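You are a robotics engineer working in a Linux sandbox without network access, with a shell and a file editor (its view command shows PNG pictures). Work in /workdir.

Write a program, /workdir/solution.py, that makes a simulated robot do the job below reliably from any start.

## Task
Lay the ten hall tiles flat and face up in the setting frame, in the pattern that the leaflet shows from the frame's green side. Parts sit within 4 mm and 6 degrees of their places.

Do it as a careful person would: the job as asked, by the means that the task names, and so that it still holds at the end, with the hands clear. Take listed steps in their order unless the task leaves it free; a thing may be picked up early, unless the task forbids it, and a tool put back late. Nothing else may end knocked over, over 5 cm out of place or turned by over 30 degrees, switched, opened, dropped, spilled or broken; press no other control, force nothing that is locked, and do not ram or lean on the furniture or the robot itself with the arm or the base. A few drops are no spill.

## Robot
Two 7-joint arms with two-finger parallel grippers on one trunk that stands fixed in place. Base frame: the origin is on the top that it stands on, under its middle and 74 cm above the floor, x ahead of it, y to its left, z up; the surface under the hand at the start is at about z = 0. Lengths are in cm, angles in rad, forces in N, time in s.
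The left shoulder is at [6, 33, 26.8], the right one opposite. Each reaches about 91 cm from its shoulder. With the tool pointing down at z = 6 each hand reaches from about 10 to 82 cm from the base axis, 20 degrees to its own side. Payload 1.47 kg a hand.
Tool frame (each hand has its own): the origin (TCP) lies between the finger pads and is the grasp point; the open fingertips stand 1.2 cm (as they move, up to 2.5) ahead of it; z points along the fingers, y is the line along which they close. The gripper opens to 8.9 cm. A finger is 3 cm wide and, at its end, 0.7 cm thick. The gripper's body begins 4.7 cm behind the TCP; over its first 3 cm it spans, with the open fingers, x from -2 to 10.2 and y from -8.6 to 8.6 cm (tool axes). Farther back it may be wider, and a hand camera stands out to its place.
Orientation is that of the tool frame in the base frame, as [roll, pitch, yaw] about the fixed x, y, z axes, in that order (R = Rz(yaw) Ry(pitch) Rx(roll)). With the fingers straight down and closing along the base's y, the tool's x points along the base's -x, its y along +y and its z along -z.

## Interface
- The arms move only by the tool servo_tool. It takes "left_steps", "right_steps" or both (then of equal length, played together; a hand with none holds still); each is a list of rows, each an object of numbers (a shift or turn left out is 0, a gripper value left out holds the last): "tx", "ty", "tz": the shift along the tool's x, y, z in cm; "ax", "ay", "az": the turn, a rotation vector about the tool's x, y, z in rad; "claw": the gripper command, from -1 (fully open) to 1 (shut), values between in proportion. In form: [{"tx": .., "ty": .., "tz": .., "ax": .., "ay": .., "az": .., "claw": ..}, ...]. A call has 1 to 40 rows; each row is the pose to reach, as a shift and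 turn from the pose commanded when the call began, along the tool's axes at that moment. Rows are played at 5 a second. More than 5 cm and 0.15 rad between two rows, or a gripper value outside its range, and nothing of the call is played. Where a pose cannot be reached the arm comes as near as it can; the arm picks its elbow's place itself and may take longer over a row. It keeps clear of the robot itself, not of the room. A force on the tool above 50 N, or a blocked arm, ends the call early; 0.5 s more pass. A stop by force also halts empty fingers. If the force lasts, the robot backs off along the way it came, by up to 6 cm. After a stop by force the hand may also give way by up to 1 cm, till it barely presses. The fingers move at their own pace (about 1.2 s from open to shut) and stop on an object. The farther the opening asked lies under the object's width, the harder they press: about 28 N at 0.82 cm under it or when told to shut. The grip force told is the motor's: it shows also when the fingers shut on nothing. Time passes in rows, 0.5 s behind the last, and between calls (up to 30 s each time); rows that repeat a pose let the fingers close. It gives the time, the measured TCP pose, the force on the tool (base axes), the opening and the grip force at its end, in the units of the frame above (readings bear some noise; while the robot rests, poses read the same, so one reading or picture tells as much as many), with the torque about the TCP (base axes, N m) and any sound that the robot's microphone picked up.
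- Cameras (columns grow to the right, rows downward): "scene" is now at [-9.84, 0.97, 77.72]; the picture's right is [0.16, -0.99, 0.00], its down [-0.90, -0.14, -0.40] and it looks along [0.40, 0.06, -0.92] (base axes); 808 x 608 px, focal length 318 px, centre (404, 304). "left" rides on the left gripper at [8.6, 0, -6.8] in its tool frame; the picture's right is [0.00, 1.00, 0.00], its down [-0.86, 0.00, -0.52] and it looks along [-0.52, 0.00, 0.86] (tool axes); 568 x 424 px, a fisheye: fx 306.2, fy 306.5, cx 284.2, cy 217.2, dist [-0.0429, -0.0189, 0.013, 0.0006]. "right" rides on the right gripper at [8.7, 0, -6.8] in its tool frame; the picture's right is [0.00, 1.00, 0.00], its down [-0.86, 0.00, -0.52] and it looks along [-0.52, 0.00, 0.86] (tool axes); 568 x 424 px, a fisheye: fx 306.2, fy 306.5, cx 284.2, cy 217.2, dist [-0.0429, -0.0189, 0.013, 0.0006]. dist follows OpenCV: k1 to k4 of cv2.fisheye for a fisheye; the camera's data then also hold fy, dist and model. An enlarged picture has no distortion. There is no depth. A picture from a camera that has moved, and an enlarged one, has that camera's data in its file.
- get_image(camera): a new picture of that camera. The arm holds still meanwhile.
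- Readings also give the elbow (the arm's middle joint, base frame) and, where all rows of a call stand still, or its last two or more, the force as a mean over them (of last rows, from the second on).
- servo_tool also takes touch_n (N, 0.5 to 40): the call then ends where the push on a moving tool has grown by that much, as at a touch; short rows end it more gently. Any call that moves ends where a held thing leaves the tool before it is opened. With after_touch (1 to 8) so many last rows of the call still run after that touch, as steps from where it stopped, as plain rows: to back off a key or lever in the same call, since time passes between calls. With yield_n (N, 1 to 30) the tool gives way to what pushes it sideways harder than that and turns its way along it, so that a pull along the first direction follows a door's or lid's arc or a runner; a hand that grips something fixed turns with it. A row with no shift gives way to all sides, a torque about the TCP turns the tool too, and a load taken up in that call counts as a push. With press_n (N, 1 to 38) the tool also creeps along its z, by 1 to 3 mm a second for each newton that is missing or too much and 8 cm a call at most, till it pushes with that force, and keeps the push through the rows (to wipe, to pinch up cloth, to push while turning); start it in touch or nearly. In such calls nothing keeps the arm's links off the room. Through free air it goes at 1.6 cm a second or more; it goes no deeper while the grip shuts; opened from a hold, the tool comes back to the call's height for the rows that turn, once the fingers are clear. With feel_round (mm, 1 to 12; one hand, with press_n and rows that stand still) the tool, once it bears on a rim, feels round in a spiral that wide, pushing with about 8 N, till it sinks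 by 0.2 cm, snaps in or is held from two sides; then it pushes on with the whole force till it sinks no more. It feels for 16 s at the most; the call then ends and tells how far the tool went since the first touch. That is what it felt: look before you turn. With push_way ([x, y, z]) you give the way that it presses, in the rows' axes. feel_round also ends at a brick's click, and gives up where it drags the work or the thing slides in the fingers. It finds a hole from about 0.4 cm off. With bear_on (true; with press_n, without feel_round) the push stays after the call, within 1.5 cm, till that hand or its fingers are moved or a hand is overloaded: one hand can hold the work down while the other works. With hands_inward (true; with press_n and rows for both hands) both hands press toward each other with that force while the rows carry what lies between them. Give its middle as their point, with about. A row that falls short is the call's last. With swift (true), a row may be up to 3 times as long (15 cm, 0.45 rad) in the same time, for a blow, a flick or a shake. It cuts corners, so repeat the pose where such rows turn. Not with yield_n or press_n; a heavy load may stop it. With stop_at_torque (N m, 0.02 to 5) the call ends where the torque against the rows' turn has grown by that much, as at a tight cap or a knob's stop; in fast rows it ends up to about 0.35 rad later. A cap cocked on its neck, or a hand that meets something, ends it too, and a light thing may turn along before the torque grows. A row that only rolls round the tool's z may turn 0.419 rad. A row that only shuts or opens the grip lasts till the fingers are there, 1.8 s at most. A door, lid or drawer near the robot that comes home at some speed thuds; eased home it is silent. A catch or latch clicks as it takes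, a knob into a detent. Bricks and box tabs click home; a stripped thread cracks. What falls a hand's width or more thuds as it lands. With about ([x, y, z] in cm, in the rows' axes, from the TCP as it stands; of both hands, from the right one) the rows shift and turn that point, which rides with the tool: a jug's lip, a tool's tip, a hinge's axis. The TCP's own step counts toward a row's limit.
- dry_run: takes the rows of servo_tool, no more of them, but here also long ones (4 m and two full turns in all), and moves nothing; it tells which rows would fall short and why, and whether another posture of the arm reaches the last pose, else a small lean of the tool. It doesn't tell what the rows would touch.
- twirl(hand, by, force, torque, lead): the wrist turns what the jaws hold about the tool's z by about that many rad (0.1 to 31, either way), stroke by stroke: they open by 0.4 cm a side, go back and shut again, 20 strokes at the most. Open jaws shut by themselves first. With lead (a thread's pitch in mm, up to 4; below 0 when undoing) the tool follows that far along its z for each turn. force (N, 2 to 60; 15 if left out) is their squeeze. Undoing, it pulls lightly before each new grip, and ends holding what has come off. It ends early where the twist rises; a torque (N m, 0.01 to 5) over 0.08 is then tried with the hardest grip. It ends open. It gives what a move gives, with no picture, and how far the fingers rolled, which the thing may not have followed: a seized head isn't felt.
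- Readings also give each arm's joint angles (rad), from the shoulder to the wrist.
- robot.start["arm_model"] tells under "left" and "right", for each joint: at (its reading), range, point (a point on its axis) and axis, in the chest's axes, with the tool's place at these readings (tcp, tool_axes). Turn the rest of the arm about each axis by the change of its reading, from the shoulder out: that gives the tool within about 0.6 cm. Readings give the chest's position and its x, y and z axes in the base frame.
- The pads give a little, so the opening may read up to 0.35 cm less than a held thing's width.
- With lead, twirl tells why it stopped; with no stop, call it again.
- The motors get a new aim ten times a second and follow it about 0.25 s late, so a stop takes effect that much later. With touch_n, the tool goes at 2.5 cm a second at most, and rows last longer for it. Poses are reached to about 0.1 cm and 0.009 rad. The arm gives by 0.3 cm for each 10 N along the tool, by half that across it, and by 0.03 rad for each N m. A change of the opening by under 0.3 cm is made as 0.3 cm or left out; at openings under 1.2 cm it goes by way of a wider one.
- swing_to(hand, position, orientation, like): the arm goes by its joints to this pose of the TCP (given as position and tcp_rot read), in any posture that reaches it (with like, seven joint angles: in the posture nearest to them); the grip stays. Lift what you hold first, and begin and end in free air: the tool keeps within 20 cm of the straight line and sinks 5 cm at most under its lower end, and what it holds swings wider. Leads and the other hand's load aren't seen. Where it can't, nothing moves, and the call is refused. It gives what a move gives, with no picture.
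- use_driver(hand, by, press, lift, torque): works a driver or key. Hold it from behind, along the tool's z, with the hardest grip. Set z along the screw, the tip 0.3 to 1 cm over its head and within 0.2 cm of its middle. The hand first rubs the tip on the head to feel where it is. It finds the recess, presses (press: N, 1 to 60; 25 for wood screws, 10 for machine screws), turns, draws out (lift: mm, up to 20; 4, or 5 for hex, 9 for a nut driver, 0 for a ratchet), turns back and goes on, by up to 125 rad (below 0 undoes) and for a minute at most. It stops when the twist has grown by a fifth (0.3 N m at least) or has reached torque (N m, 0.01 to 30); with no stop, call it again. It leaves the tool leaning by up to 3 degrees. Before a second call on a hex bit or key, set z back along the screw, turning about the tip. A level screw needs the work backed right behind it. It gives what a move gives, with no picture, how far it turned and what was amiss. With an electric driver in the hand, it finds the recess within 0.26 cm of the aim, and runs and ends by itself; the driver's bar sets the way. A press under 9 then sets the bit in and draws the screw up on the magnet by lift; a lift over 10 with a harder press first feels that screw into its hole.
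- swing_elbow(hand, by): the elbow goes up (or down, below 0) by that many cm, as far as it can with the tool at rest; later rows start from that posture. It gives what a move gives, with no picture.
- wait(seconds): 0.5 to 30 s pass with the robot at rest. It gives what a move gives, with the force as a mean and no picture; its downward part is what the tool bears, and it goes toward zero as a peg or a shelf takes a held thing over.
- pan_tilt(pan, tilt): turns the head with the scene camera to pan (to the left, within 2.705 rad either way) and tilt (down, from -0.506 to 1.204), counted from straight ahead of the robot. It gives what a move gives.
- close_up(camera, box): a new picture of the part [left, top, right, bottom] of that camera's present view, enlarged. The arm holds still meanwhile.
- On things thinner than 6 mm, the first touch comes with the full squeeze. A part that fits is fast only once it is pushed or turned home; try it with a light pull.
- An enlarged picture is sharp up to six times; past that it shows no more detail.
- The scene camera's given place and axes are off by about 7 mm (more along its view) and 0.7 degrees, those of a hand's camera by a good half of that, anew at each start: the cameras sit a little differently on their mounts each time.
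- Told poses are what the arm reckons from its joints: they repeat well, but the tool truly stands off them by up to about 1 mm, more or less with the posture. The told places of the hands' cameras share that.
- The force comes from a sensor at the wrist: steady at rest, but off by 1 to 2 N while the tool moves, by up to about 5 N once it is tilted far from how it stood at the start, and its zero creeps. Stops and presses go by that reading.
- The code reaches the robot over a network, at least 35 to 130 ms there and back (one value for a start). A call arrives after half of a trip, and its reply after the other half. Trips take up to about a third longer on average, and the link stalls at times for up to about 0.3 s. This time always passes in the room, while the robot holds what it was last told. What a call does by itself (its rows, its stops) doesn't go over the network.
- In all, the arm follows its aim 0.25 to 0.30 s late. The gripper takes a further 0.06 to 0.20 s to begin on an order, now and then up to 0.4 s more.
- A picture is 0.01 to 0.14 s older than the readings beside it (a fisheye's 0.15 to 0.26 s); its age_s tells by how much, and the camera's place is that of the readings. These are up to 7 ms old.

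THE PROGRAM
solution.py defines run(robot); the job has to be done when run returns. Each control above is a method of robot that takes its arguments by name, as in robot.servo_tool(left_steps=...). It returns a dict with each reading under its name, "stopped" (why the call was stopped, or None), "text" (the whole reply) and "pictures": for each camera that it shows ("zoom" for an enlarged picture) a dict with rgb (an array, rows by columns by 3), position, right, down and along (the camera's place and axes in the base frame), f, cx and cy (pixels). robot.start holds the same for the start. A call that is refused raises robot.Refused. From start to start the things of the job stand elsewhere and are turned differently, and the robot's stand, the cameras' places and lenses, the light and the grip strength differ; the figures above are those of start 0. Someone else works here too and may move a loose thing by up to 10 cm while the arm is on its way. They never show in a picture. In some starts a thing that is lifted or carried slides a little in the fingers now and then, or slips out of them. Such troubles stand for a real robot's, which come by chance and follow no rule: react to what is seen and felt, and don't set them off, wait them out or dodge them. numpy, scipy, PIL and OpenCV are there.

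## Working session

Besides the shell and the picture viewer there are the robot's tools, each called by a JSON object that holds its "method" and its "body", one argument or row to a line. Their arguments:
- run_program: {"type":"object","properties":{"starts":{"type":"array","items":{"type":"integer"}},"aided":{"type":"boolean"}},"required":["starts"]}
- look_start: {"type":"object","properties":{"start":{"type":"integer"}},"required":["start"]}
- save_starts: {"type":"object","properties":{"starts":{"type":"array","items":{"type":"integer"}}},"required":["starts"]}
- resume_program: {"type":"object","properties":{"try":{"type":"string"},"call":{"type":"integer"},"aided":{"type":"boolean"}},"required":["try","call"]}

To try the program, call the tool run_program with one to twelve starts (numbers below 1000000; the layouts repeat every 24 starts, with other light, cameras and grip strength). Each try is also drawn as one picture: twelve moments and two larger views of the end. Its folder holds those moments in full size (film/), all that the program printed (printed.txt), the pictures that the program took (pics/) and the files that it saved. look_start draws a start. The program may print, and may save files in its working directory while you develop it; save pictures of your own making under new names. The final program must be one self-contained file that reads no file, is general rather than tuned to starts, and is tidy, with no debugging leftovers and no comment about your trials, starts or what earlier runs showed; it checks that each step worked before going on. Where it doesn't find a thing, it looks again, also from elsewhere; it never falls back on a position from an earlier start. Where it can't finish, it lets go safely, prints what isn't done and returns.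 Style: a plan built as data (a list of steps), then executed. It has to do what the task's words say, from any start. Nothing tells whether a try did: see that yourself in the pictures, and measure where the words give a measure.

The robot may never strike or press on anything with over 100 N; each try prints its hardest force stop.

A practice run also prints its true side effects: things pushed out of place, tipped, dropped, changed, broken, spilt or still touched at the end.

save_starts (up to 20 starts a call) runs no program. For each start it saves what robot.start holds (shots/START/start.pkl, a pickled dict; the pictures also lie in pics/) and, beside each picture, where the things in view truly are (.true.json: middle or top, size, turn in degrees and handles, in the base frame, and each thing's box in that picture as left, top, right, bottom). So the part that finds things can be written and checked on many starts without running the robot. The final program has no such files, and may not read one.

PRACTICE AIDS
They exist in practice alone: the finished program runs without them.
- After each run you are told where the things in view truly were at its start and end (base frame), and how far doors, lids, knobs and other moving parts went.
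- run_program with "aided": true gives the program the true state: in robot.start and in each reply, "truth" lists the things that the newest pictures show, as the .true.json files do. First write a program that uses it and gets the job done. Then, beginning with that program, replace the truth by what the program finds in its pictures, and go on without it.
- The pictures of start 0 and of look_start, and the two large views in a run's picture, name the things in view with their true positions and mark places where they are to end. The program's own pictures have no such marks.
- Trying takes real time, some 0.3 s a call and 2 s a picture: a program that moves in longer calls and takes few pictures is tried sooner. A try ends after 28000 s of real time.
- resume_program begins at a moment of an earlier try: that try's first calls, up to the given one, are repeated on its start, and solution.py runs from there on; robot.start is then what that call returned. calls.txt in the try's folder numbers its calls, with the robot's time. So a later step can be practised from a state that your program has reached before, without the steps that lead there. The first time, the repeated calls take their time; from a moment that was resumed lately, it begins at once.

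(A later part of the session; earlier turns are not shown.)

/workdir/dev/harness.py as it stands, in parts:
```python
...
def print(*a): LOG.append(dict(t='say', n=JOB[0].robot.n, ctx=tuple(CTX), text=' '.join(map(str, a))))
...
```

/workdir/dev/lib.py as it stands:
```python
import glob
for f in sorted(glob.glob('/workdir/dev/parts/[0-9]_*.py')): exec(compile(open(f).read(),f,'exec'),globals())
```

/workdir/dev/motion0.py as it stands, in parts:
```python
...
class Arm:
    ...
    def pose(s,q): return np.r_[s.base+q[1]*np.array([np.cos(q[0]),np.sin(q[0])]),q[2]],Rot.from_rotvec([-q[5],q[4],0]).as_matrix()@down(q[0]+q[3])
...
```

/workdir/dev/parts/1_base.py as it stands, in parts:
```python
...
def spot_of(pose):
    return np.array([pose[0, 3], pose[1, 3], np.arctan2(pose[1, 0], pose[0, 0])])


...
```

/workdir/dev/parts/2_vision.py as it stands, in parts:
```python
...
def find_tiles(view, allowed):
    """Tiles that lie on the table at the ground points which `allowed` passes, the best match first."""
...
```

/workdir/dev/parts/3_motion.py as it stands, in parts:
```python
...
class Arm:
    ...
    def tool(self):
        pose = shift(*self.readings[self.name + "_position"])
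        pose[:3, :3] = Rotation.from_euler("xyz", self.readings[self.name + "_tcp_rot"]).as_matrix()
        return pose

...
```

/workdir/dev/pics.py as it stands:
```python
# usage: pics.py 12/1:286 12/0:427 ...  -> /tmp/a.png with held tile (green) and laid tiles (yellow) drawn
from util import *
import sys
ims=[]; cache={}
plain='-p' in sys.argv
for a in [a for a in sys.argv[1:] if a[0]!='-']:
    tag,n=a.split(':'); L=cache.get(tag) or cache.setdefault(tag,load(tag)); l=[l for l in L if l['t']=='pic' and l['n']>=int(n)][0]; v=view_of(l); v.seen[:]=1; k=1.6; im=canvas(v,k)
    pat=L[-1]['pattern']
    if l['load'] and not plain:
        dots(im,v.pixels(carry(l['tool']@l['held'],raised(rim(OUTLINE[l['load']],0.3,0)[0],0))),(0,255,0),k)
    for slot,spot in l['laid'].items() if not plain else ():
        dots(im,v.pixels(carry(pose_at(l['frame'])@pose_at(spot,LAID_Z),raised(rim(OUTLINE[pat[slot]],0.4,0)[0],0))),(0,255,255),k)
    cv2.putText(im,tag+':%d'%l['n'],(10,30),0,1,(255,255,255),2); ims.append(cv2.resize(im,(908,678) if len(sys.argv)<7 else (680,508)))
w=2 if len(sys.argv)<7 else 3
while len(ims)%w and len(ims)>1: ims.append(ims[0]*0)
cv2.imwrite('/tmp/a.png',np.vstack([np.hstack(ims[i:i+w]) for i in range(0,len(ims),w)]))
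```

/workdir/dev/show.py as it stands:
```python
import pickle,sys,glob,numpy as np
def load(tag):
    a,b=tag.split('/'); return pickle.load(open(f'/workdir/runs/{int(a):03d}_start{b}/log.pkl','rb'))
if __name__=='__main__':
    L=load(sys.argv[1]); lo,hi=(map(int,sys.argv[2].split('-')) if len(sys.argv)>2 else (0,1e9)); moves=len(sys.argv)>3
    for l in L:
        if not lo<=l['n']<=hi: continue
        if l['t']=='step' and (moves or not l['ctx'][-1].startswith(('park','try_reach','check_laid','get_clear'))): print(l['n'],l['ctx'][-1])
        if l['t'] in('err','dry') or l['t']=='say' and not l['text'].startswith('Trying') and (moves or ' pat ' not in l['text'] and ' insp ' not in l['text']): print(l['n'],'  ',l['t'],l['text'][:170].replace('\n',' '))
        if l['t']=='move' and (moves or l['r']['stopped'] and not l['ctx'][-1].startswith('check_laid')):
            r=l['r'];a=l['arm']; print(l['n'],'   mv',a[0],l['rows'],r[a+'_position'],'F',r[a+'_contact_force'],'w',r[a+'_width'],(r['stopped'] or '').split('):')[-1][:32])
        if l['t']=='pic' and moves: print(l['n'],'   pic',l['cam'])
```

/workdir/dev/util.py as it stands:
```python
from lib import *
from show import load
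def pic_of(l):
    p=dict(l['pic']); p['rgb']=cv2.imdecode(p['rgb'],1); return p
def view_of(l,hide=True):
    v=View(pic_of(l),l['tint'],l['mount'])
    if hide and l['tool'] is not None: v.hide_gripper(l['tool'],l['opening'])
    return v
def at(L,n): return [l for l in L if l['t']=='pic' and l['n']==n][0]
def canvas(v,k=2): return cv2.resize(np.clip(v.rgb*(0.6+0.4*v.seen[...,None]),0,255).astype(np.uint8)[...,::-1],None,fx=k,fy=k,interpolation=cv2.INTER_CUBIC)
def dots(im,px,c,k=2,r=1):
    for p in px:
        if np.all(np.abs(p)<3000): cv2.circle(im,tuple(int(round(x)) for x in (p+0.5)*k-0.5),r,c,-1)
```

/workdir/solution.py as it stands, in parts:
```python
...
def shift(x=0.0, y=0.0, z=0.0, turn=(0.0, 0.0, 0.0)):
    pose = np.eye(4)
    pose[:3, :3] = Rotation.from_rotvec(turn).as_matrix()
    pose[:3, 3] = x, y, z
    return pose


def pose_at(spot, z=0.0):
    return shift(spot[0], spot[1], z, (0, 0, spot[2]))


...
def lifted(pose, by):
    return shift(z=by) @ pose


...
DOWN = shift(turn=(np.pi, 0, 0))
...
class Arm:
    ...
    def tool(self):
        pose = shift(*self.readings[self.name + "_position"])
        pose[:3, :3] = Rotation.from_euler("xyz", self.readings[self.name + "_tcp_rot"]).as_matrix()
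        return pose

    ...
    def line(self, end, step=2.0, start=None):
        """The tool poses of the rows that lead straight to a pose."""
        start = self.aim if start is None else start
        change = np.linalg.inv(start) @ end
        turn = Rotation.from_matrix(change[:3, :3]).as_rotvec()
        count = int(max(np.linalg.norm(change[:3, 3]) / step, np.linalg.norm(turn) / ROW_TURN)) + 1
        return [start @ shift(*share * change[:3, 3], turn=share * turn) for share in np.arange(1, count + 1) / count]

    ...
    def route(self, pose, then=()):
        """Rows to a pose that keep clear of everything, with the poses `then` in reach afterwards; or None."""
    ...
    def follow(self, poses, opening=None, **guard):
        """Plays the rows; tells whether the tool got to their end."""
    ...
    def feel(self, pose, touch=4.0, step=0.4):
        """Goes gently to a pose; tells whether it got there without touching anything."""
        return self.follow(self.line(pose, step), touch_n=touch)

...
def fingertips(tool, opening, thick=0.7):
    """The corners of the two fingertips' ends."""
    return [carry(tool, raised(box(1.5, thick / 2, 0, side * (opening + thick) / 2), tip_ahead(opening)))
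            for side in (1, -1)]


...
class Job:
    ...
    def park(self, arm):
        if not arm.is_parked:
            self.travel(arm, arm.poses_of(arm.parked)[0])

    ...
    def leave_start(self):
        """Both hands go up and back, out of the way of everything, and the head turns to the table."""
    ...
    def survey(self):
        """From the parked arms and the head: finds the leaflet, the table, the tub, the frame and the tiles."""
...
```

```bash
cd /workdir/dev; python3 - <<'E'
from util import *
import glob
for d in sorted(glob.glob('/workdir/runs/01[56]_start*')):
  tag=d[-12:].split('/')[-1]; r,s=d.split('/')[-1].split('_start'); L=load(f'{int(r)}/{s}')
  for i,l in enumerate(L):
    if l['t']=='move' and l['touch']==20.0:
        p=[x for x in L[:i] if x['t']=='move'][-1]; a=l['arm']; q=l['r']
        R=Rotation.from_euler('xyz',q[a+'_tcp_rot']).as_matrix(); dv=np.subtract(q[a+'_position'],p['r'][a+'_position'])
        print(int(r),s,l['n'],l['ctx'][-1][:22],l['rows'],'d',dv.round(1),'dtool',(dv@R).round(1)[:2],'lean %.2f'%np.arccos(-R[2,2]),'F',q[a+'_contact_force'],'T',q[a+'_ft_torque'],(q['stopped'] or '')[11:18])
L=load('16/12'); print([l['r']['stopped']+l['text'] for l in L if l['n']==318 and l['t']=='move'])
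E
sed -n 316,320p ../runs/016_start12/calls.txt | cut -c1-300
```

```text
15 0 106 drag l black(6.1,7.6,1 9 d [ 3.8 -0.  -0. ] dtool [ 0.2 -3.1] lean 0.61 F [-1.7, 0.1, 3.9] T [0.03, 0.03, -0.03] 
15 0 245 drag l cream(8.6,24.2, 21 d [ 7.  -7.1 -0. ] dtool [ 6.2 -6.3] lean 0.61 F [-1.8, 2.2, 5.5] T [0.03, 0.06, -0.01] 
15 0 304 drag l blue(19.8,45.9, 9 d [ 4.  0. -0.] dtool [3.2 2.3] lean 0.30 F [-2.4, -1.6, 4.5] T [0.07, -0.05, 0.0] 
15 0 339 drag l black(21.3,-35. 9 d [ 4. -0.  0.] dtool [ 2.1 -3.2] lean 0.30 F [-1.9, 0.1, 4.2] T [0.01, 0.03, -0.02] 
15 0 374 drag l black(13.7,-21. 9 d [2.8 2.8 0. ] dtool [-2.9 -2.2] lean 0.60 F [-0.4, -1.6, 3.6] T [0.0, 0.05, -0.01] 
15 14 221 drag l cream(21.5,43.4 9 d [ 4. -0. -0.] dtool [3.6 1.7] lean 0.30 F [-2.5, -0.1, 4.6] T [-0.1, 0.06, -0.02] 
15 14 255 drag l cream(3.9,44.9, 21 d [ 3.9  9.2 -0. ] dtool [9.3 3.1] lean 0.60 F [0.9, -2.2, 5.4] T [-0.11, -0.05, -0.02] 
15 14 366 drag r black(15.6,26.8 21 d [ 0.1 -9.9 -0. ] dtool [ 3.1 -6.5] lean 0.81 F [-0.4, 2.9, 5.2] T [0.12, 0.02, 0.01] 
15 15 132 drag r red(16.3,-21.6, 9 d [1.6 3.7 0. ] dtool [ 2.6 -2.9] lean 0.30 F [0.2, -3.5, 5.2] T [0.11, 0.01, -0.03] 
15 15 349 drag r black(16.5,-41. 14 d [ 2.8 -6.5 -0. ] dtool [ 6.3 -3. ] lean 0.30 F [0.3, 1.1, 3.3] T [0.0, 0.14, -0.03] 
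15 2 70 shove r black(35.8,0.2 6 d [-1.2  0.6  0. ] dtool [-1.2 -0.5] lean 0.01 F [2.9, -1.9, 5.9] T [-0.03, 0.01, 0.04] 
15 2 89 settle left-left r bla 33 d [ 0.6  1.  -0. ] dtool [ 0.7 -1. ] lean 0.00 F [-0.2, -3.1, 6.8] T [-0.09, 0.06, 0.02] 
15 2 386 drag r black(21.8,34.0 9 d [4.  0.1 0. ] dtool [2.  3.3] lean 0.30 F [-0.3, -1.4, 5.2] T [-0.06, 0.02, 0.02] 
15 4 228 drag r cream(19.9,38.2 15 d [ 4.9 -4.8 -0. ] dtool [-1.6  5.5] lean 0.60 F [-1.0, 1.9, 4.9] T [0.09, 0.01, -0.07] 
15 4 263 drag r blue(14.9,20.8, 9 d [ 0.  -3.8  0. ] dtool [-3.2  1.9] lean 0.30 F [0.2, 1.8, 4.3] T [0.05, 0.0, 0.01] 
16 12 318 drag r cream(7.8,-18.3 15 d [1.2 0.5 0. ] dtool [1.2 0.5] lean 0.30 F [0.3, -1.8, 1.9] T [0.15, -0.02, 0.02] row 5 (
16 12 327 drag r cream(9.1,-17.8 9 d [ 3.7  1.5 -0. ] dtool [3.7 1.4] lean 0.30 F [-1.6, -1.2, 3.5] T [0.07, 0.09, -0.02] 
16 16 207 drag l cream(21.2,-26. 9 d [ 2.8 -2.9 -0. ] dtool [ 3.5 -1.9] lean 0.30 F [-0.6, 1.9, 5.4] T [0.1, 0.01, -0.01] 
16 16 241 drag l cream(10.5,-0.2 9 d [ 3.9  0.  -0. ] dtool [ 3.6 -1.3] lean 0.60 F [-2.7, 0.2, 5.1] T [0.03, -0.05, 0.01] 
16 16 332 drag r black(6.7,20.3, 21 d [  0. -10.  -0.] dtool [-9.1  2.9] lean 0.80 F [0.2, 1.7, 4.6] T [-0.11, -0.18, -0.04] 
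16 17 240 drag l cream(16.0,22.4 9 d [ 2.8 -2.8 -0. ] dtool [ 3.  -2.4] lean 0.31 F [-1.8, 0.3, 4.5] T [0.04, 0.08, -0.02] 
16 17 296 drag r cream(17.6,-23. 9 d [2.8 2.8 0. ] dtool [3.7 1.4] lean 0.30 F [-1.7, -1.2, 5.0] T [-0.05, 0.03, 0.03] 
16 17 388 drag r black(23.1,-38. 8 d [ 0.7 -1.8  0. ] dtool [1.4 1.3] lean 0.30 F [-0.1, -0.6, 2.5] T [0.0, 0.06, 0.0] row 6 (
16 17 397 drag r black(23.8,-40. 9 d [ 3.7 -1.4  0. ] dtool [ 4.  -0.2] lean 0.30 F [-2.0, 1.3, 4.8] T [0.05, 0.02, 0.02] 
16 18 273 drag r cream(6.5,-19.4 29 d [-12.9   5.4  -0. ] dtool [  5.8 -10.5] lean 0.60 F [2.9, 0.7, 6.0] T [-0.02, -0.01, -0.03] 
16 19 202 drag l cream(9.4,-19.5 15 d [ 0.   6.8 -0. ] dtool [-6.1 -2.4] lean 0.60 F [-0.1, -2.0, 3.2] T [-0.07, 0.04, 0.04] 
16 19 295 drag l cream(12.2,49.3 9 d [ 0.   3.9 -0.4] dtool [3.7 1.2] lean 0.30 F [-0.8, -3.9, 7.6] T [-0.07, 0.07, 0.04] 
16 19 347 drag l cream(12.2,53.3 9 d [ 0.  4. -0.] dtool [3.8 1.2] lean 0.30 F [-1.2, -1.4, 3.7] T [0.01, 0.01, 0.03] 
16 19 375 drag l cream(12.2,57.3 9 d [0.1 4.  0. ] dtool [ 3.9 -0.2] lean 0.29 F [0.5, -1.5, 5.9] T [-0.04, 0.05, 0.04] 
16 19 419 drag l cream(12.3,61.2 9 d [-4.   0.1  0. ] dtool [-0.3 -3.8] lean 0.30 F [2.5, 1.0, 5.0] T [0.04, -0.01, 0.01] 
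16 20 284 drag l cream(5.0,10.5, 9 d [ 3.7  1.5 -0. ] dtool [-0.5 -3.3] lean 0.60 F [-0.8, -1.1, 3.9] T [-0.08, 0.11, 0.01] 
16 20 373 drag r black(5.3,-18.4 14 d [4.9 5.  0. ] dtool [ 2.8 -6.1] lean 0.30 F [-1.3, -1.0, 3.6] T [0.03, -0.01, -0.03] 
16 20 388 drag r black(9.2,-14.6 9 d [ 1.5  3.7 -0. ] dtool [3.6 1.8] lean 0.30 F [-0.7, -2.6, 4.3] T [0.02, 0.03, -0.04] 
16 21 251 settle left-middle r r 33 d [-0.4  0.3 -0. ] dtool [-0.2 -0.5] lean 0.00 F [0.3, -1.1, 2.9] T [-0.05, 0.01, 0.0] row 14 
16 21 351 drag l cream(23.7,-39. 9 d [3.9 1.5 0. ] dtool [ 1.9 -3.5] lean 0.31 F [0.1, 0.1, 4.8] T [0.02, -0.03, 0.02] 
16 21 415 drag l cream(-4.6,11.6 9 d [ 2.7  2.6 -0. ] dtool [-0.4  3.7] lean 0.00 F [-1.5, -1.2, 3.6] T [0.01, 0.01, 0.0] 
16 22 350 drag l black(12.3,19.0 9 d [ 2.8 -2.9 -0. ] dtool [3.9 0.8] lean 0.30 F [-1.5, 2.0, 4.2] T [-0.03, 0.03, 0.01] 
16 3 200 drag r cream(5.6,-18.4 14 d [ 4.9  4.8 -0. ] dtool [ 3.2 -5.8] lean 0.31 F [-2.1, -1.6, 5.1] T [-0.03, -0.02, -0.01] 
['stopped in row 5 (right hand): the force on the tool passed its limit at 50 N (the readings are from after the stop); the commanded pose is now the measured one']
316 443.6 s servo_tool
317 446.6 s servo_tool
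318 448.1 s servo_tool
319 449.3 s servo_tool
320 450.9 s dry_run
```

```bash
cd /workdir/dev; python3 pics.py 16/3:333 16/9:253 16/9:419 16/18:290; python3 show.py 16/23 225-410 | cut -c1-170 | head -50
```

```text
231 set_in right-middle r/0/0.0
233    mv r 37 [36.46, -2.57, 8.21] F [0.2, 0.4, 0.0] w 4.03  the held thing left the tool; t
233    err the right arm was stopped on its way
234 find_near blue [36.5, -2.6]
247 take blue(36.6,-1.7,1.6 t0 e0 s0.91) r/270/0.0
257 set_in right-middle r/0/0.0
259    mv r 36 [37.61, -17.92, 8.29] F [0.1, 0.0, 0.0] w 4.03  the held thing left the tool; t
259    err the right arm was stopped on its way
260 find_near blue [37.6, -17.9]
272 take_stray blue(38.7,-17.6,4.5 t23 e0 s0.86) r/270/0.0
278 put_down r [27.0, -6.0, 2.4]
280    mv r 15 [33.53, -10.88, 8.7] F [0.1, -0.2, -0.4] w 4.0  the held thing left the tool; t
280    err the right arm was stopped on its way
281 find_near blue [33.5, -10.9]
293 inspect 
317 hunt blue
317 survey 
328 calibrate l
349 take blue(33.2,-3.5,1.6 t0 e0 s0.57) l/270/0.0
353    err the blue tile is not where it was
354 hunt blue
354 survey 
366 take blue(33.2,-3.6,1.6 t0 e0 s0.55) l/90/0.0
370    err the blue tile is not where it was
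371 hunt blue
371 survey 
383 take blue(33.3,-3.6,1.6 t0 e0 s0.55) l/90/0.0
387    err the blue tile is not where it was
388 hunt blue
388 survey 
400 take blue(33.4,-3.8,1.6 t0 e0 s0.55) l/270/0.0
404    err the blue tile is not where it was
405 hunt blue
405 survey 
```

View /tmp/a.png

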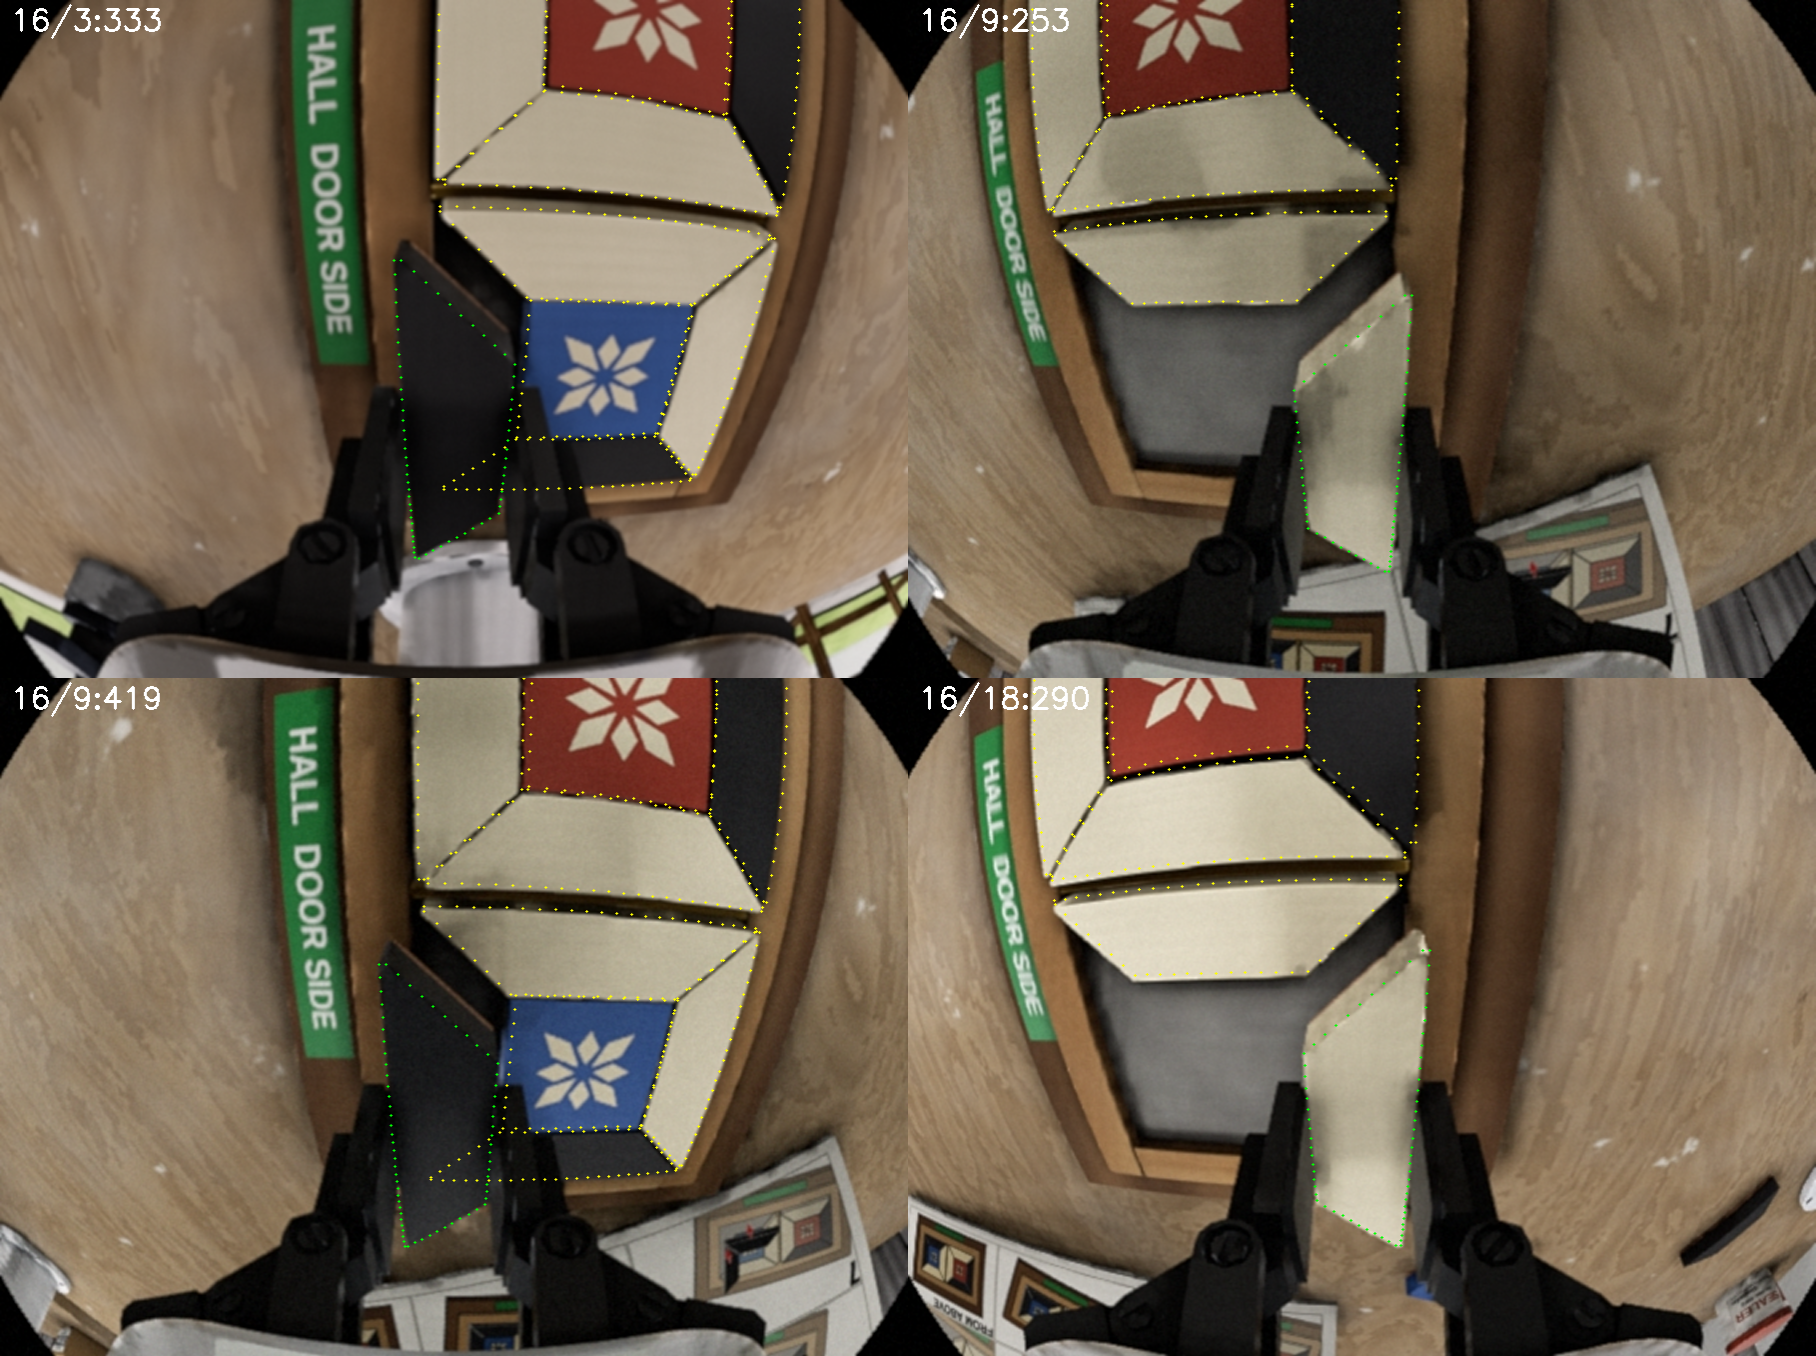

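```bash
cd /workdir/dev; python3 pics.py 16/23:285 16/23:289 16/23:353 16/21:165; python3 - <<'E'
from util import *
L=load('16/23'); print([t for t in at(L,285)['truth'] if 'blue' in t['name']])
E
python3 show.py 16/21 120-262 | cut -c1-150;
```

```text
[]
125 set_in left-middle r/90/0.0
127    mv r 13 [55.41, -16.68, 8.28] F [0.1, -0.2, 0.0] w 3.97  the held thing left the tool; t
127    err the right arm was stopped on its way
128 find_near red [55.4, -16.7]
141 take red(58.2,-19.1,1.6 t0 e0 s0.87) r/180/0.0
151 set_in left-middle r/90/0.0
155    err the red tile slipped out of the fingers
156    mv r 2 [34.88, -5.82, 8.56] F [0.0, 0.3, 0.3] w 4.0  the held thing left the tool; t
156 find_near red [34.9, -5.8]
168 take_stray red(38.0,-3.8,2.4 t56 e1 s0.75) r/0/0.0
172    mv r 8 [34.63, -6.12, 7.01] F [0.0, 0.5, 1.4] w 3.97  the force on the tool changed b
172    err the fingers met something beside the red tile
173 find_near red [38.0, -3.8]
185 take_stray red(37.6,-3.9,1.7 t76 e1 s0.76) r/0/0.0
189    mv r 8 [36.36, -5.68, 6.72] F [0.1, 0.2, 0.3] w 4.03  the force on the tool changed b
189    err the fingers met something beside the red tile
191 find_near red [37.6, -3.9]
215 take_stray red(38.0,-3.8,2.0 t66 e1 s0.74) r/0/0.0
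219    mv r 8 [35.52, -5.6, 6.8] F [-0.2, 0.4, 0.7] w 3.97  the force on the tool changed b
219    err the fingers met something beside the red tile
221 find_near red [38.0, -3.8]
245 settle left-middle r red(35.2,-6.0,4.0 t9 e0 s0.75) T T
250    mv r 12 [35.24, -5.95, 5.91] F [0.2, 0.7, 0.9] w 0.0  the force on the tool changed b
251    mv r 33 [34.81, -5.61, 5.89] F [0.3, -1.1, 2.9] w 0.0  the force on the tool passed it
256 inspect 
```

View /tmp/a.png

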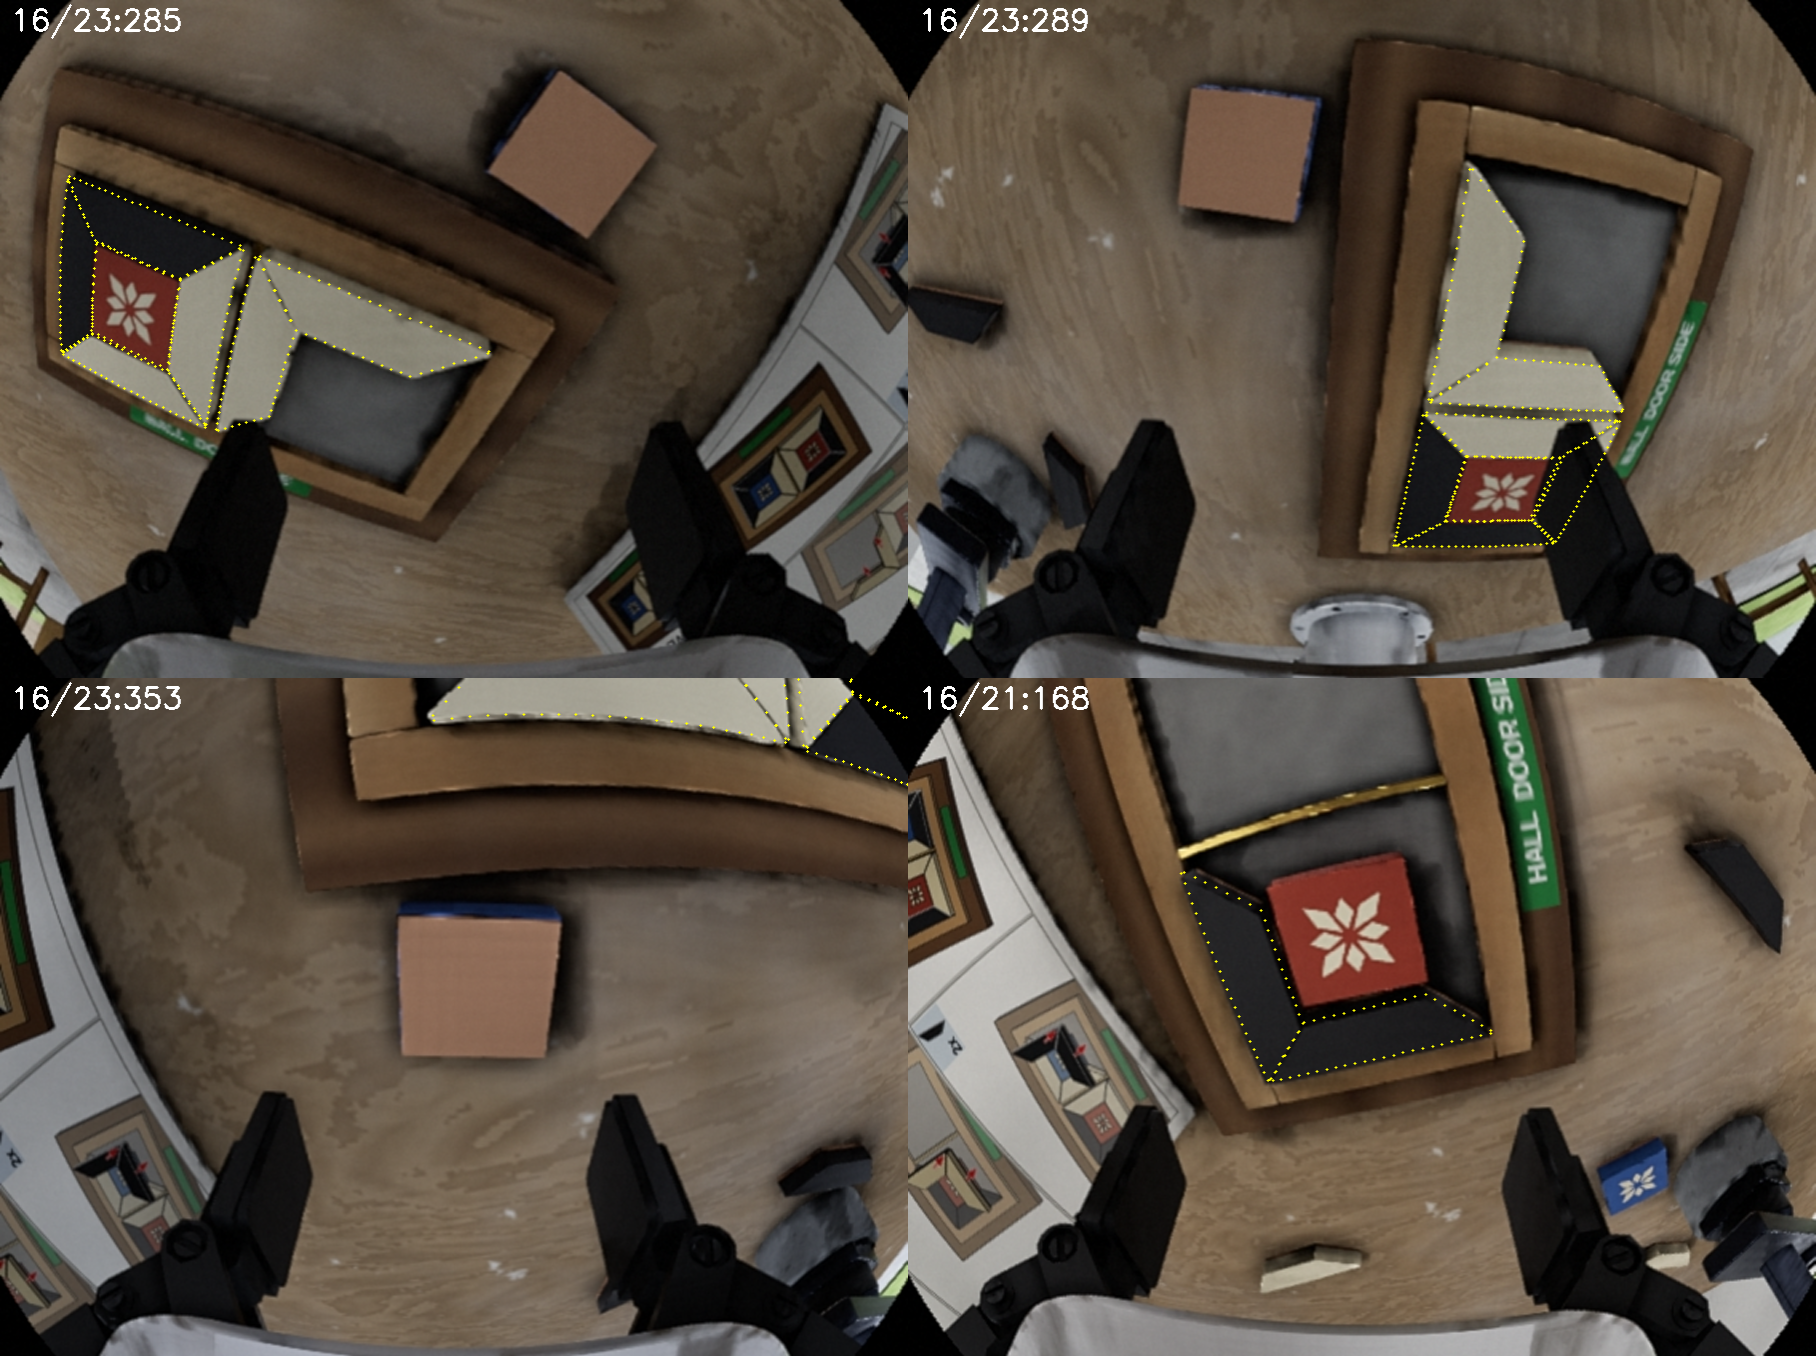

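```bash
cd /workdir/dev; python3 - <<'E'
from util import *
import glob
# posture drift statistics
for d in sorted(glob.glob('/workdir/runs/01[56]_start*')):
  r,s=d.split('/')[-1].split('_start'); L=load(f'{int(r)}/{s}'); out=[]
  for a,side in (('left',1),('right',-1)):
    ms=[l['r'] for l in L if l['t']=='move']
    dev=np.array([ (m[a+'_joint angles'][0]-np.arctan2(m[a+'_position'][1]-33*side,m[a+'_position'][0]-6), m[a+'_joint angles'][2], m[a+'_position'][2]) for m in ms])
    pk=dev[dev[:,2]>55]
    out.append('%s max|dev| %.1f flipped %.2f parked j3 %s'%(a[0],np.abs(dev[:,0]).max(),np.mean(np.abs(dev[:,1])>1.6),sorted(set(pk[:,1].round(0).tolist()))))
  print(r,s,*out)
L=load('16/19'); m=[l['r'] for l in L if l['t']=='move'][3]; print(m['left_joint angles'],m['right_joint angles'])
import pickle
S=pickle.load(open('/workdir/shots/0/start.pkl','rb')) if glob.glob('/workdir/shots/0/start.pkl') else None
print(S['arm_model']['left']['range'])
E
```

```text
015 0 l max|dev| 4.0 flipped 0.02 parked j3 [-0.0] r max|dev| 1.4 flipped 0.00 parked j3 [-0.0]
015 10 l max|dev| 4.3 flipped 0.44 parked j3 [-0.0, 3.0] r max|dev| 0.6 flipped 0.00 parked j3 [0.0]
015 14 l max|dev| 3.5 flipped 0.01 parked j3 [0.0] r max|dev| 2.6 flipped 0.07 parked j3 [0.0]
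015 15 l max|dev| 2.2 flipped 0.00 parked j3 [0.0] r max|dev| 2.5 flipped 0.15 parked j3 [0.0]
015 2 l max|dev| 2.6 flipped 0.00 parked j3 [0.0] r max|dev| 1.1 flipped 0.00 parked j3 [0.0]
015 4 l max|dev| 2.2 flipped 0.82 parked j3 [0.0, 3.0] r max|dev| 0.8 flipped 0.00 parked j3 [0.0]
016 11 l max|dev| 2.2 flipped 0.41 parked j3 [0.0, 3.0] r max|dev| 2.8 flipped 0.14 parked j3 [0.0]
016 12 l max|dev| 2.1 flipped 0.28 parked j3 [0.0, 3.0] r max|dev| 2.8 flipped 0.40 parked j3 [0.0]
016 16 l max|dev| 2.7 flipped 0.09 parked j3 [0.0] r max|dev| 2.8 flipped 0.66 parked j3 [-0.0, 3.0]
016 17 l max|dev| 2.7 flipped 0.00 parked j3 [0.0] r max|dev| 1.9 flipped 0.05 parked j3 [-0.0]
016 18 l max|dev| 4.0 flipped 0.03 parked j3 [0.0] r max|dev| 1.6 flipped 0.00 parked j3 [0.0]
016 19 l max|dev| 4.5 flipped 0.35 parked j3 [0.0, 3.0] r max|dev| 1.4 flipped 0.00 parked j3 [-0.0]
016 20 l max|dev| 3.5 flipped 0.03 parked j3 [0.0] r max|dev| 1.1 flipped 0.00 parked j3 [0.0]
016 21 l max|dev| 3.7 flipped 0.00 parked j3 [0.0] r max|dev| 2.4 flipped 0.09 parked j3 [0.0]
016 22 l max|dev| 3.4 flipped 0.00 parked j3 [0.0] r max|dev| 2.9 flipped 0.15 parked j3 [0.0, 3.0]
016 23 l max|dev| 3.7 flipped 0.01 parked j3 [0.0] r max|dev| 1.7 flipped 0.02 parked j3 [0.0]
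016 3 l max|dev| 2.3 flipped 0.19 parked j3 [0.0, 3.0] r max|dev| 2.2 flipped 0.03 parked j3 [0.0]
016 9 l max|dev| 4.2 flipped 0.11 parked j3 [0.0] r max|dev| 0.6 flipped 0.00 parked j3 [0.0]
[-0.012, -0.529, 0.183, 1.482, 0.115, 2.173, -0.192] [0.543, -0.51, -0.065, 1.478, -0.04, 2.168, 0.063]
[[-3.05433, 3.05433], [-2.02458, 2.05949], [-3.05433, 3.05433], [-0.05236, 3.15905], [-3.05433, 3.05433], [-1.65806, 3.10669], [-3.05433, 3.05433]]
```

```bash
cd /workdir/dev; cat > exp1.py <<'E'

def run(robot):
    job = Job(robot)
    job.leave_start(); job.survey()
    arm = job.arms[1]
    spot = np.array([40.0, -45.0])
    for name, turn in [('roll', a) for a in (50, 55, 60, 65, 70)] + [('camdown', a) for a in (40, 45, 50, 55)]:
        a = np.radians(turn)
        if name == 'roll': T = pose_at((*spot, 0)) @ shift(turn=(a, 0, 0)) @ DOWN
        else: T = pose_at((*spot, -np.pi / 2)) @ DOWN @ shift(turn=(0, -a, 0))
        low = np.vstack(fingertips(T, 2.5))[:, 2].min()
        T = lifted(T, -low)
        rows = arm.route(lifted(T, 7), [T])
        if rows is None: print(name, turn, 'no way'); continue
        arm.follow(rows, 2.5)
        ok = arm.feel(lifted(T, -0.3), 3.0, 0.25)
        print(name, turn, ok, 'tip z %.2f' % np.vstack(fingertips(arm.tool, 2.5))[:, 2].min(), 'tcp z', arm.tool[2, 3], arm.force, job.readings['right_ft_torque'], job.readings['right_joint angles'], job.readings['right_elbow'])
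        if turn in (60, 50): robot.get_image(camera='scene')
        arm.follow(arm.line(lifted(T, 7)))
    job.park(arm)
    for like in ([0.4 - np.pi + 0.1, 0.5, 3.0, 1.48, 0, 2.17, 0], [0.4, -0.5, 0, 1.48, 0, 2.17, 0]):
        r = robot.swing_to(hand='right', position=job.readings['right_position'], orientation=job.readings['right_tcp_rot'], like=like)
        print(r['clock'], r['right_joint angles'], r['right_position'], r['text'][:200].split('clock')[0])
E
cat parts/[0-9]_*.py exp1.py > ../solution.py
```

```text
(no output)
```

{"method": "run_program", "body": {
  "starts": [0],
  "aided": true
}}

```text
start 0: the program ran to its end; ended at 119 s after 51 calls; force stops 0; side effects: none; picture: runs/017_start0/film.png
truly, at the start (base frame, cm): tile setting frame middle [33.8, 0.6, 1.3], turned -89.0 degrees; red flower tile middle [41.4, -28.7, 0.8], turned -85.0 degrees; black mitred tile middle [13.2, 7.5, 0.8], turned -152.0 degrees; black mitred tile middle [21.2, -35.3, 0.8], turned 54.0 degrees; cream mitred tile middle [32.6, -20.1, 0.8], turned 150.0 degrees; cream mitred tile middle [31.0, 43.2, 0.8], turned 141.0 degrees; blue flower tile middle [19.6, 45.9, 0.8], turned -165.0 degrees; cream mitred tile middle [8.6, 24.3, 0.8], turned 173.0 degrees; cream mitred tile middle [14.2, -4.8, 0.8], turned 154.0 degrees; black mitred tile middle [36.0, 24.3, 0.8], turned 32.0 degrees; black mitred tile middle [13.7, -21.2, 0.8], turned 132.0 degrees; hall tile leaflet middle [62.0, -2.2, 13.3], turned -95.0 degrees; tile sealer tub middle [66.0, 57.0, 3.8], turned -76.0 degrees
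truly, at the end (base frame, cm): tile setting frame middle [33.8, 0.6, 1.3], turned -89.0 degrees; red flower tile middle [41.4, -28.7, 0.8], turned -85.0 degrees; black mitred tile middle [13.2, 7.5, 0.8], turned -152.0 degrees; black mitred tile middle [21.2, -35.3, 0.8], turned 54.0 degrees; cream mitred tile middle [32.6, -20.1, 0.8], turned 150.0 degrees; cream mitred tile middle [31.0, 43.2, 0.8], turned 141.0 degrees; blue flower tile middle [19.6, 45.9, 0.8], turned -165.0 degrees; cream mitred tile middle [8.6, 24.3, 0.8], turned 173.0 degrees; cream mitred tile middle [14.2, -4.8, 0.8], turned 154.0 degrees; black mitred tile middle [36.0, 24.3, 0.8], turned 32.0 degrees; black mitred tile middle [13.7, -21.2, 0.8], turned 132.0 degrees
roll 50 False tip z 0.01 tcp z 3.12 [0.4 0.4 0.4] [0.03, 0.01, 0.02] [1.396, -0.855, -2.094, 2.236, -0.066, 1.031, -0.6] [6.3, -57.2, 44.1]
roll 55 False tip z 0.11 tcp z 3.16 [-0.3  0.1  0.5] [0.04, -0.03, -0.05] [1.405, -0.923, -2.114, 2.18, -0.052, 1.093, -0.613] [6.31, -58.4, 42.31]
roll 60 False tip z 0.35 tcp z 3.31 [ 0.1 -0.4  0.2] [0.04, 0.02, 0.03] [1.401, -0.99, -2.129, 2.128, -0.037, 1.161, -0.628] [6.01, -59.42, 40.6]
roll 65 False tip z 1.09 tcp z 3.93 [-0.4 -0.5 -0.1] [0.04, -0.03, -0.06] [1.401, -1.051, -2.136, 2.075, -0.012, 1.236, -0.632] [5.92, -60.19, 38.9]
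roll 70 False tip z 1.77 tcp z 4.47 [-0.6  0.1  0.6] [-0.02, 0.0, -0.06] [1.405, -1.107, -2.145, 2.025, 0.007, 1.309, -0.646] [5.79, -60.81, 37.39]
camdown 40 False tip z 0.00 tcp z 2.9 [ 0.2 -0.3  0.1] [0.03, 0.02, 0.03] [1.634, -0.525, -2.272, 2.327, 0.201, 0.911, 0.787] [11.09, -50.39, 50.39]
camdown 45 False tip z -0.01 tcp z 2.84 [ 0.2 -0.4  0.3] [0.03, 0.04, 0.03] [1.611, -0.602, -2.279, 2.276, 0.19, 0.972, 0.777] [10.78, -52.2, 48.99]
camdown 50 False tip z 0.32 tcp z 3.1 [-0.4  0.1  0.1] [-0.03, -0.01, -0.04] [1.592, -0.667, -2.278, 2.232, 0.188, 1.037, 0.771] [10.4, -53.7, 47.69]
camdown 55 False tip z 1.44 tcp z 4.12 [-0.4 -0.1  0.1] [-0.01, -0.01, -0.05] [1.567, -0.723, -2.272, 2.178, 0.199, 1.127, 0.766] [9.9, -54.89, 46.51]
114.2 [-2.463, 0.513, 3.009, 1.47, -0.079, 2.18, 0.122] [26.25, -24.76, 56.12] 
118.9 [0.387, -0.51, -0.002, 1.475, 0.0, 2.169, -0.017] [26.23, -24.83, 56.14]
```

```bash
cd /workdir/dev; python3 pics.py 16/19:209 16/19:218 16/17:150 16/17:206 16/20:379 16/18:199; python3 show.py 16/17 140-215 | cut -c1-190 | grep -v dry;  python3 show.py 16/19 206-213 m| cut -c1-150; python3 - <<'E'
from util import *
for tag,n,k in (('16/19',209,'cream'),('16/17',150,'cream'),('16/17',206,'cream'),('16/20',379,'black'),('16/18',199,'')):
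    L=load(tag); l=[l for l in L if l['t']=='pic' and l['n']>=n][0]; p=l['tool'][:3,3]
    t=min(l['truth'],key=lambda t:np.linalg.norm(t['centre'][:2]-p[:2])); v=view_of(l)
    f=[x for x in find_tiles(v,lambda q:np.linalg.norm(q-p[:2],axis=-1)<8)]
    print(tag,l['n'],l['ctx'][-1],p.round(1),t['centre'],t['yaw'],[(x.kind,x.pose[:2,3].round(1),round(np.degrees(spot_of(x.pose)[2])),round(x.score,2)) for x in f])
E
```

```text
140 take cream(21.1,46.1,1.6 t0 e0 s0.80) l/180/0.0
144    err the left arm has no way there
146 take cream(30.6,-29.6,1.6 t0 e0 s0.71) l/180/0.0
150    err the cream tile lies otherwise than it seemed
152 take cream(21.1,46.1,1.6 t0 e0 s0.80) l/0/0.0
162    mv l 3 [20.88, 46.17, 8.43] F [0.0, -0.1, -0.2] w 1.48  the held thing left the tool; t
162    err the left arm fell short of its aim
163 find_near cream [20.9, 46.2]
176 take cream(21.0,46.2,1.6 t0 e0 s0.94) l/0/0.0
186 set_in left-right l/0/0.0
202 take cream(30.4,-29.5,1.6 t0 e0 s0.63) l/180/0.0
206    err the cream tile lies otherwise than it seemed
208 take cream(28.9,-29.4,1.6 t0 e0 s0.93) l/180/0.0
206 take cream(9.6,-12.7,1.6 t0 e0 s0.83) r/180/0.0
206 park l
208    mv r 15 [9.44, -12.8, 8.49] F [-0.3, 0.1, 0.1] w 4.83 
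209    mv r 0 [9.43, -12.79, 8.49] F [0.0, -0.1, -0.1] w 4.83 
210    pic right
211    mv r 2 [9.61, -12.9, 5.23] F [-0.1, -0.2, 0.0] w 4.83 
212    mv r 8 [9.64, -12.86, 4.39] F [-0.1, -0.3, 0.0] w 4.83 
212    err the fingers met something beside the cream tile
212 get_clear 
213    mv r 2 [9.64, -12.86, 4.39] F [-0.1, -0.3, 0.1] w 5.43 
16/19 210 take cream(9.6,-12.7,1.6 t0 e0 s0.83) r/180/0.0 [  9.4 -12.8   8.5] [9.5, -12.9, 0.8] -160.0 [('cream', array([  9.6, -12.9]), -160, np.float32(0.97))]
16/17 150 take cream(30.6,-29.6,1.6 t0 e0 s0.71) l/180/0.0 [ 30.6 -29.6   8.5] [28.9, -29.3, 0.8] 171.0 [('cream', array([ 30.4, -29.5]), -8, np.float32(0.63))]
16/17 206 take cream(30.4,-29.5,1.6 t0 e0 s0.63) l/180/0.0 [ 30.5 -29.4   8.4] [28.9, -29.3, 0.8] 171.0 [('cream', array([ 28.9, -29.4]), 172, np.float32(0.93))]
16/20 379 take black(10.3,-13.5,1.6 t0 e0 s1.00) r/180/0.0 [ 10.4 -13.6   8.3] [9.0, -14.7, 0.8] -153.0 [('black', array([  9.2, -14.6]), -152, np.float32(1.0))]
16/18 200 take cream(0.6,13.5,1.6 t0 e0 s0.79) l/0/0.0 [ 0.8 13.5  8.5] [0.7, 13.5, 0.8] 143.0 [('cream', array([ 0.6, 13.5]), 142, np.float32(1.0))]
```

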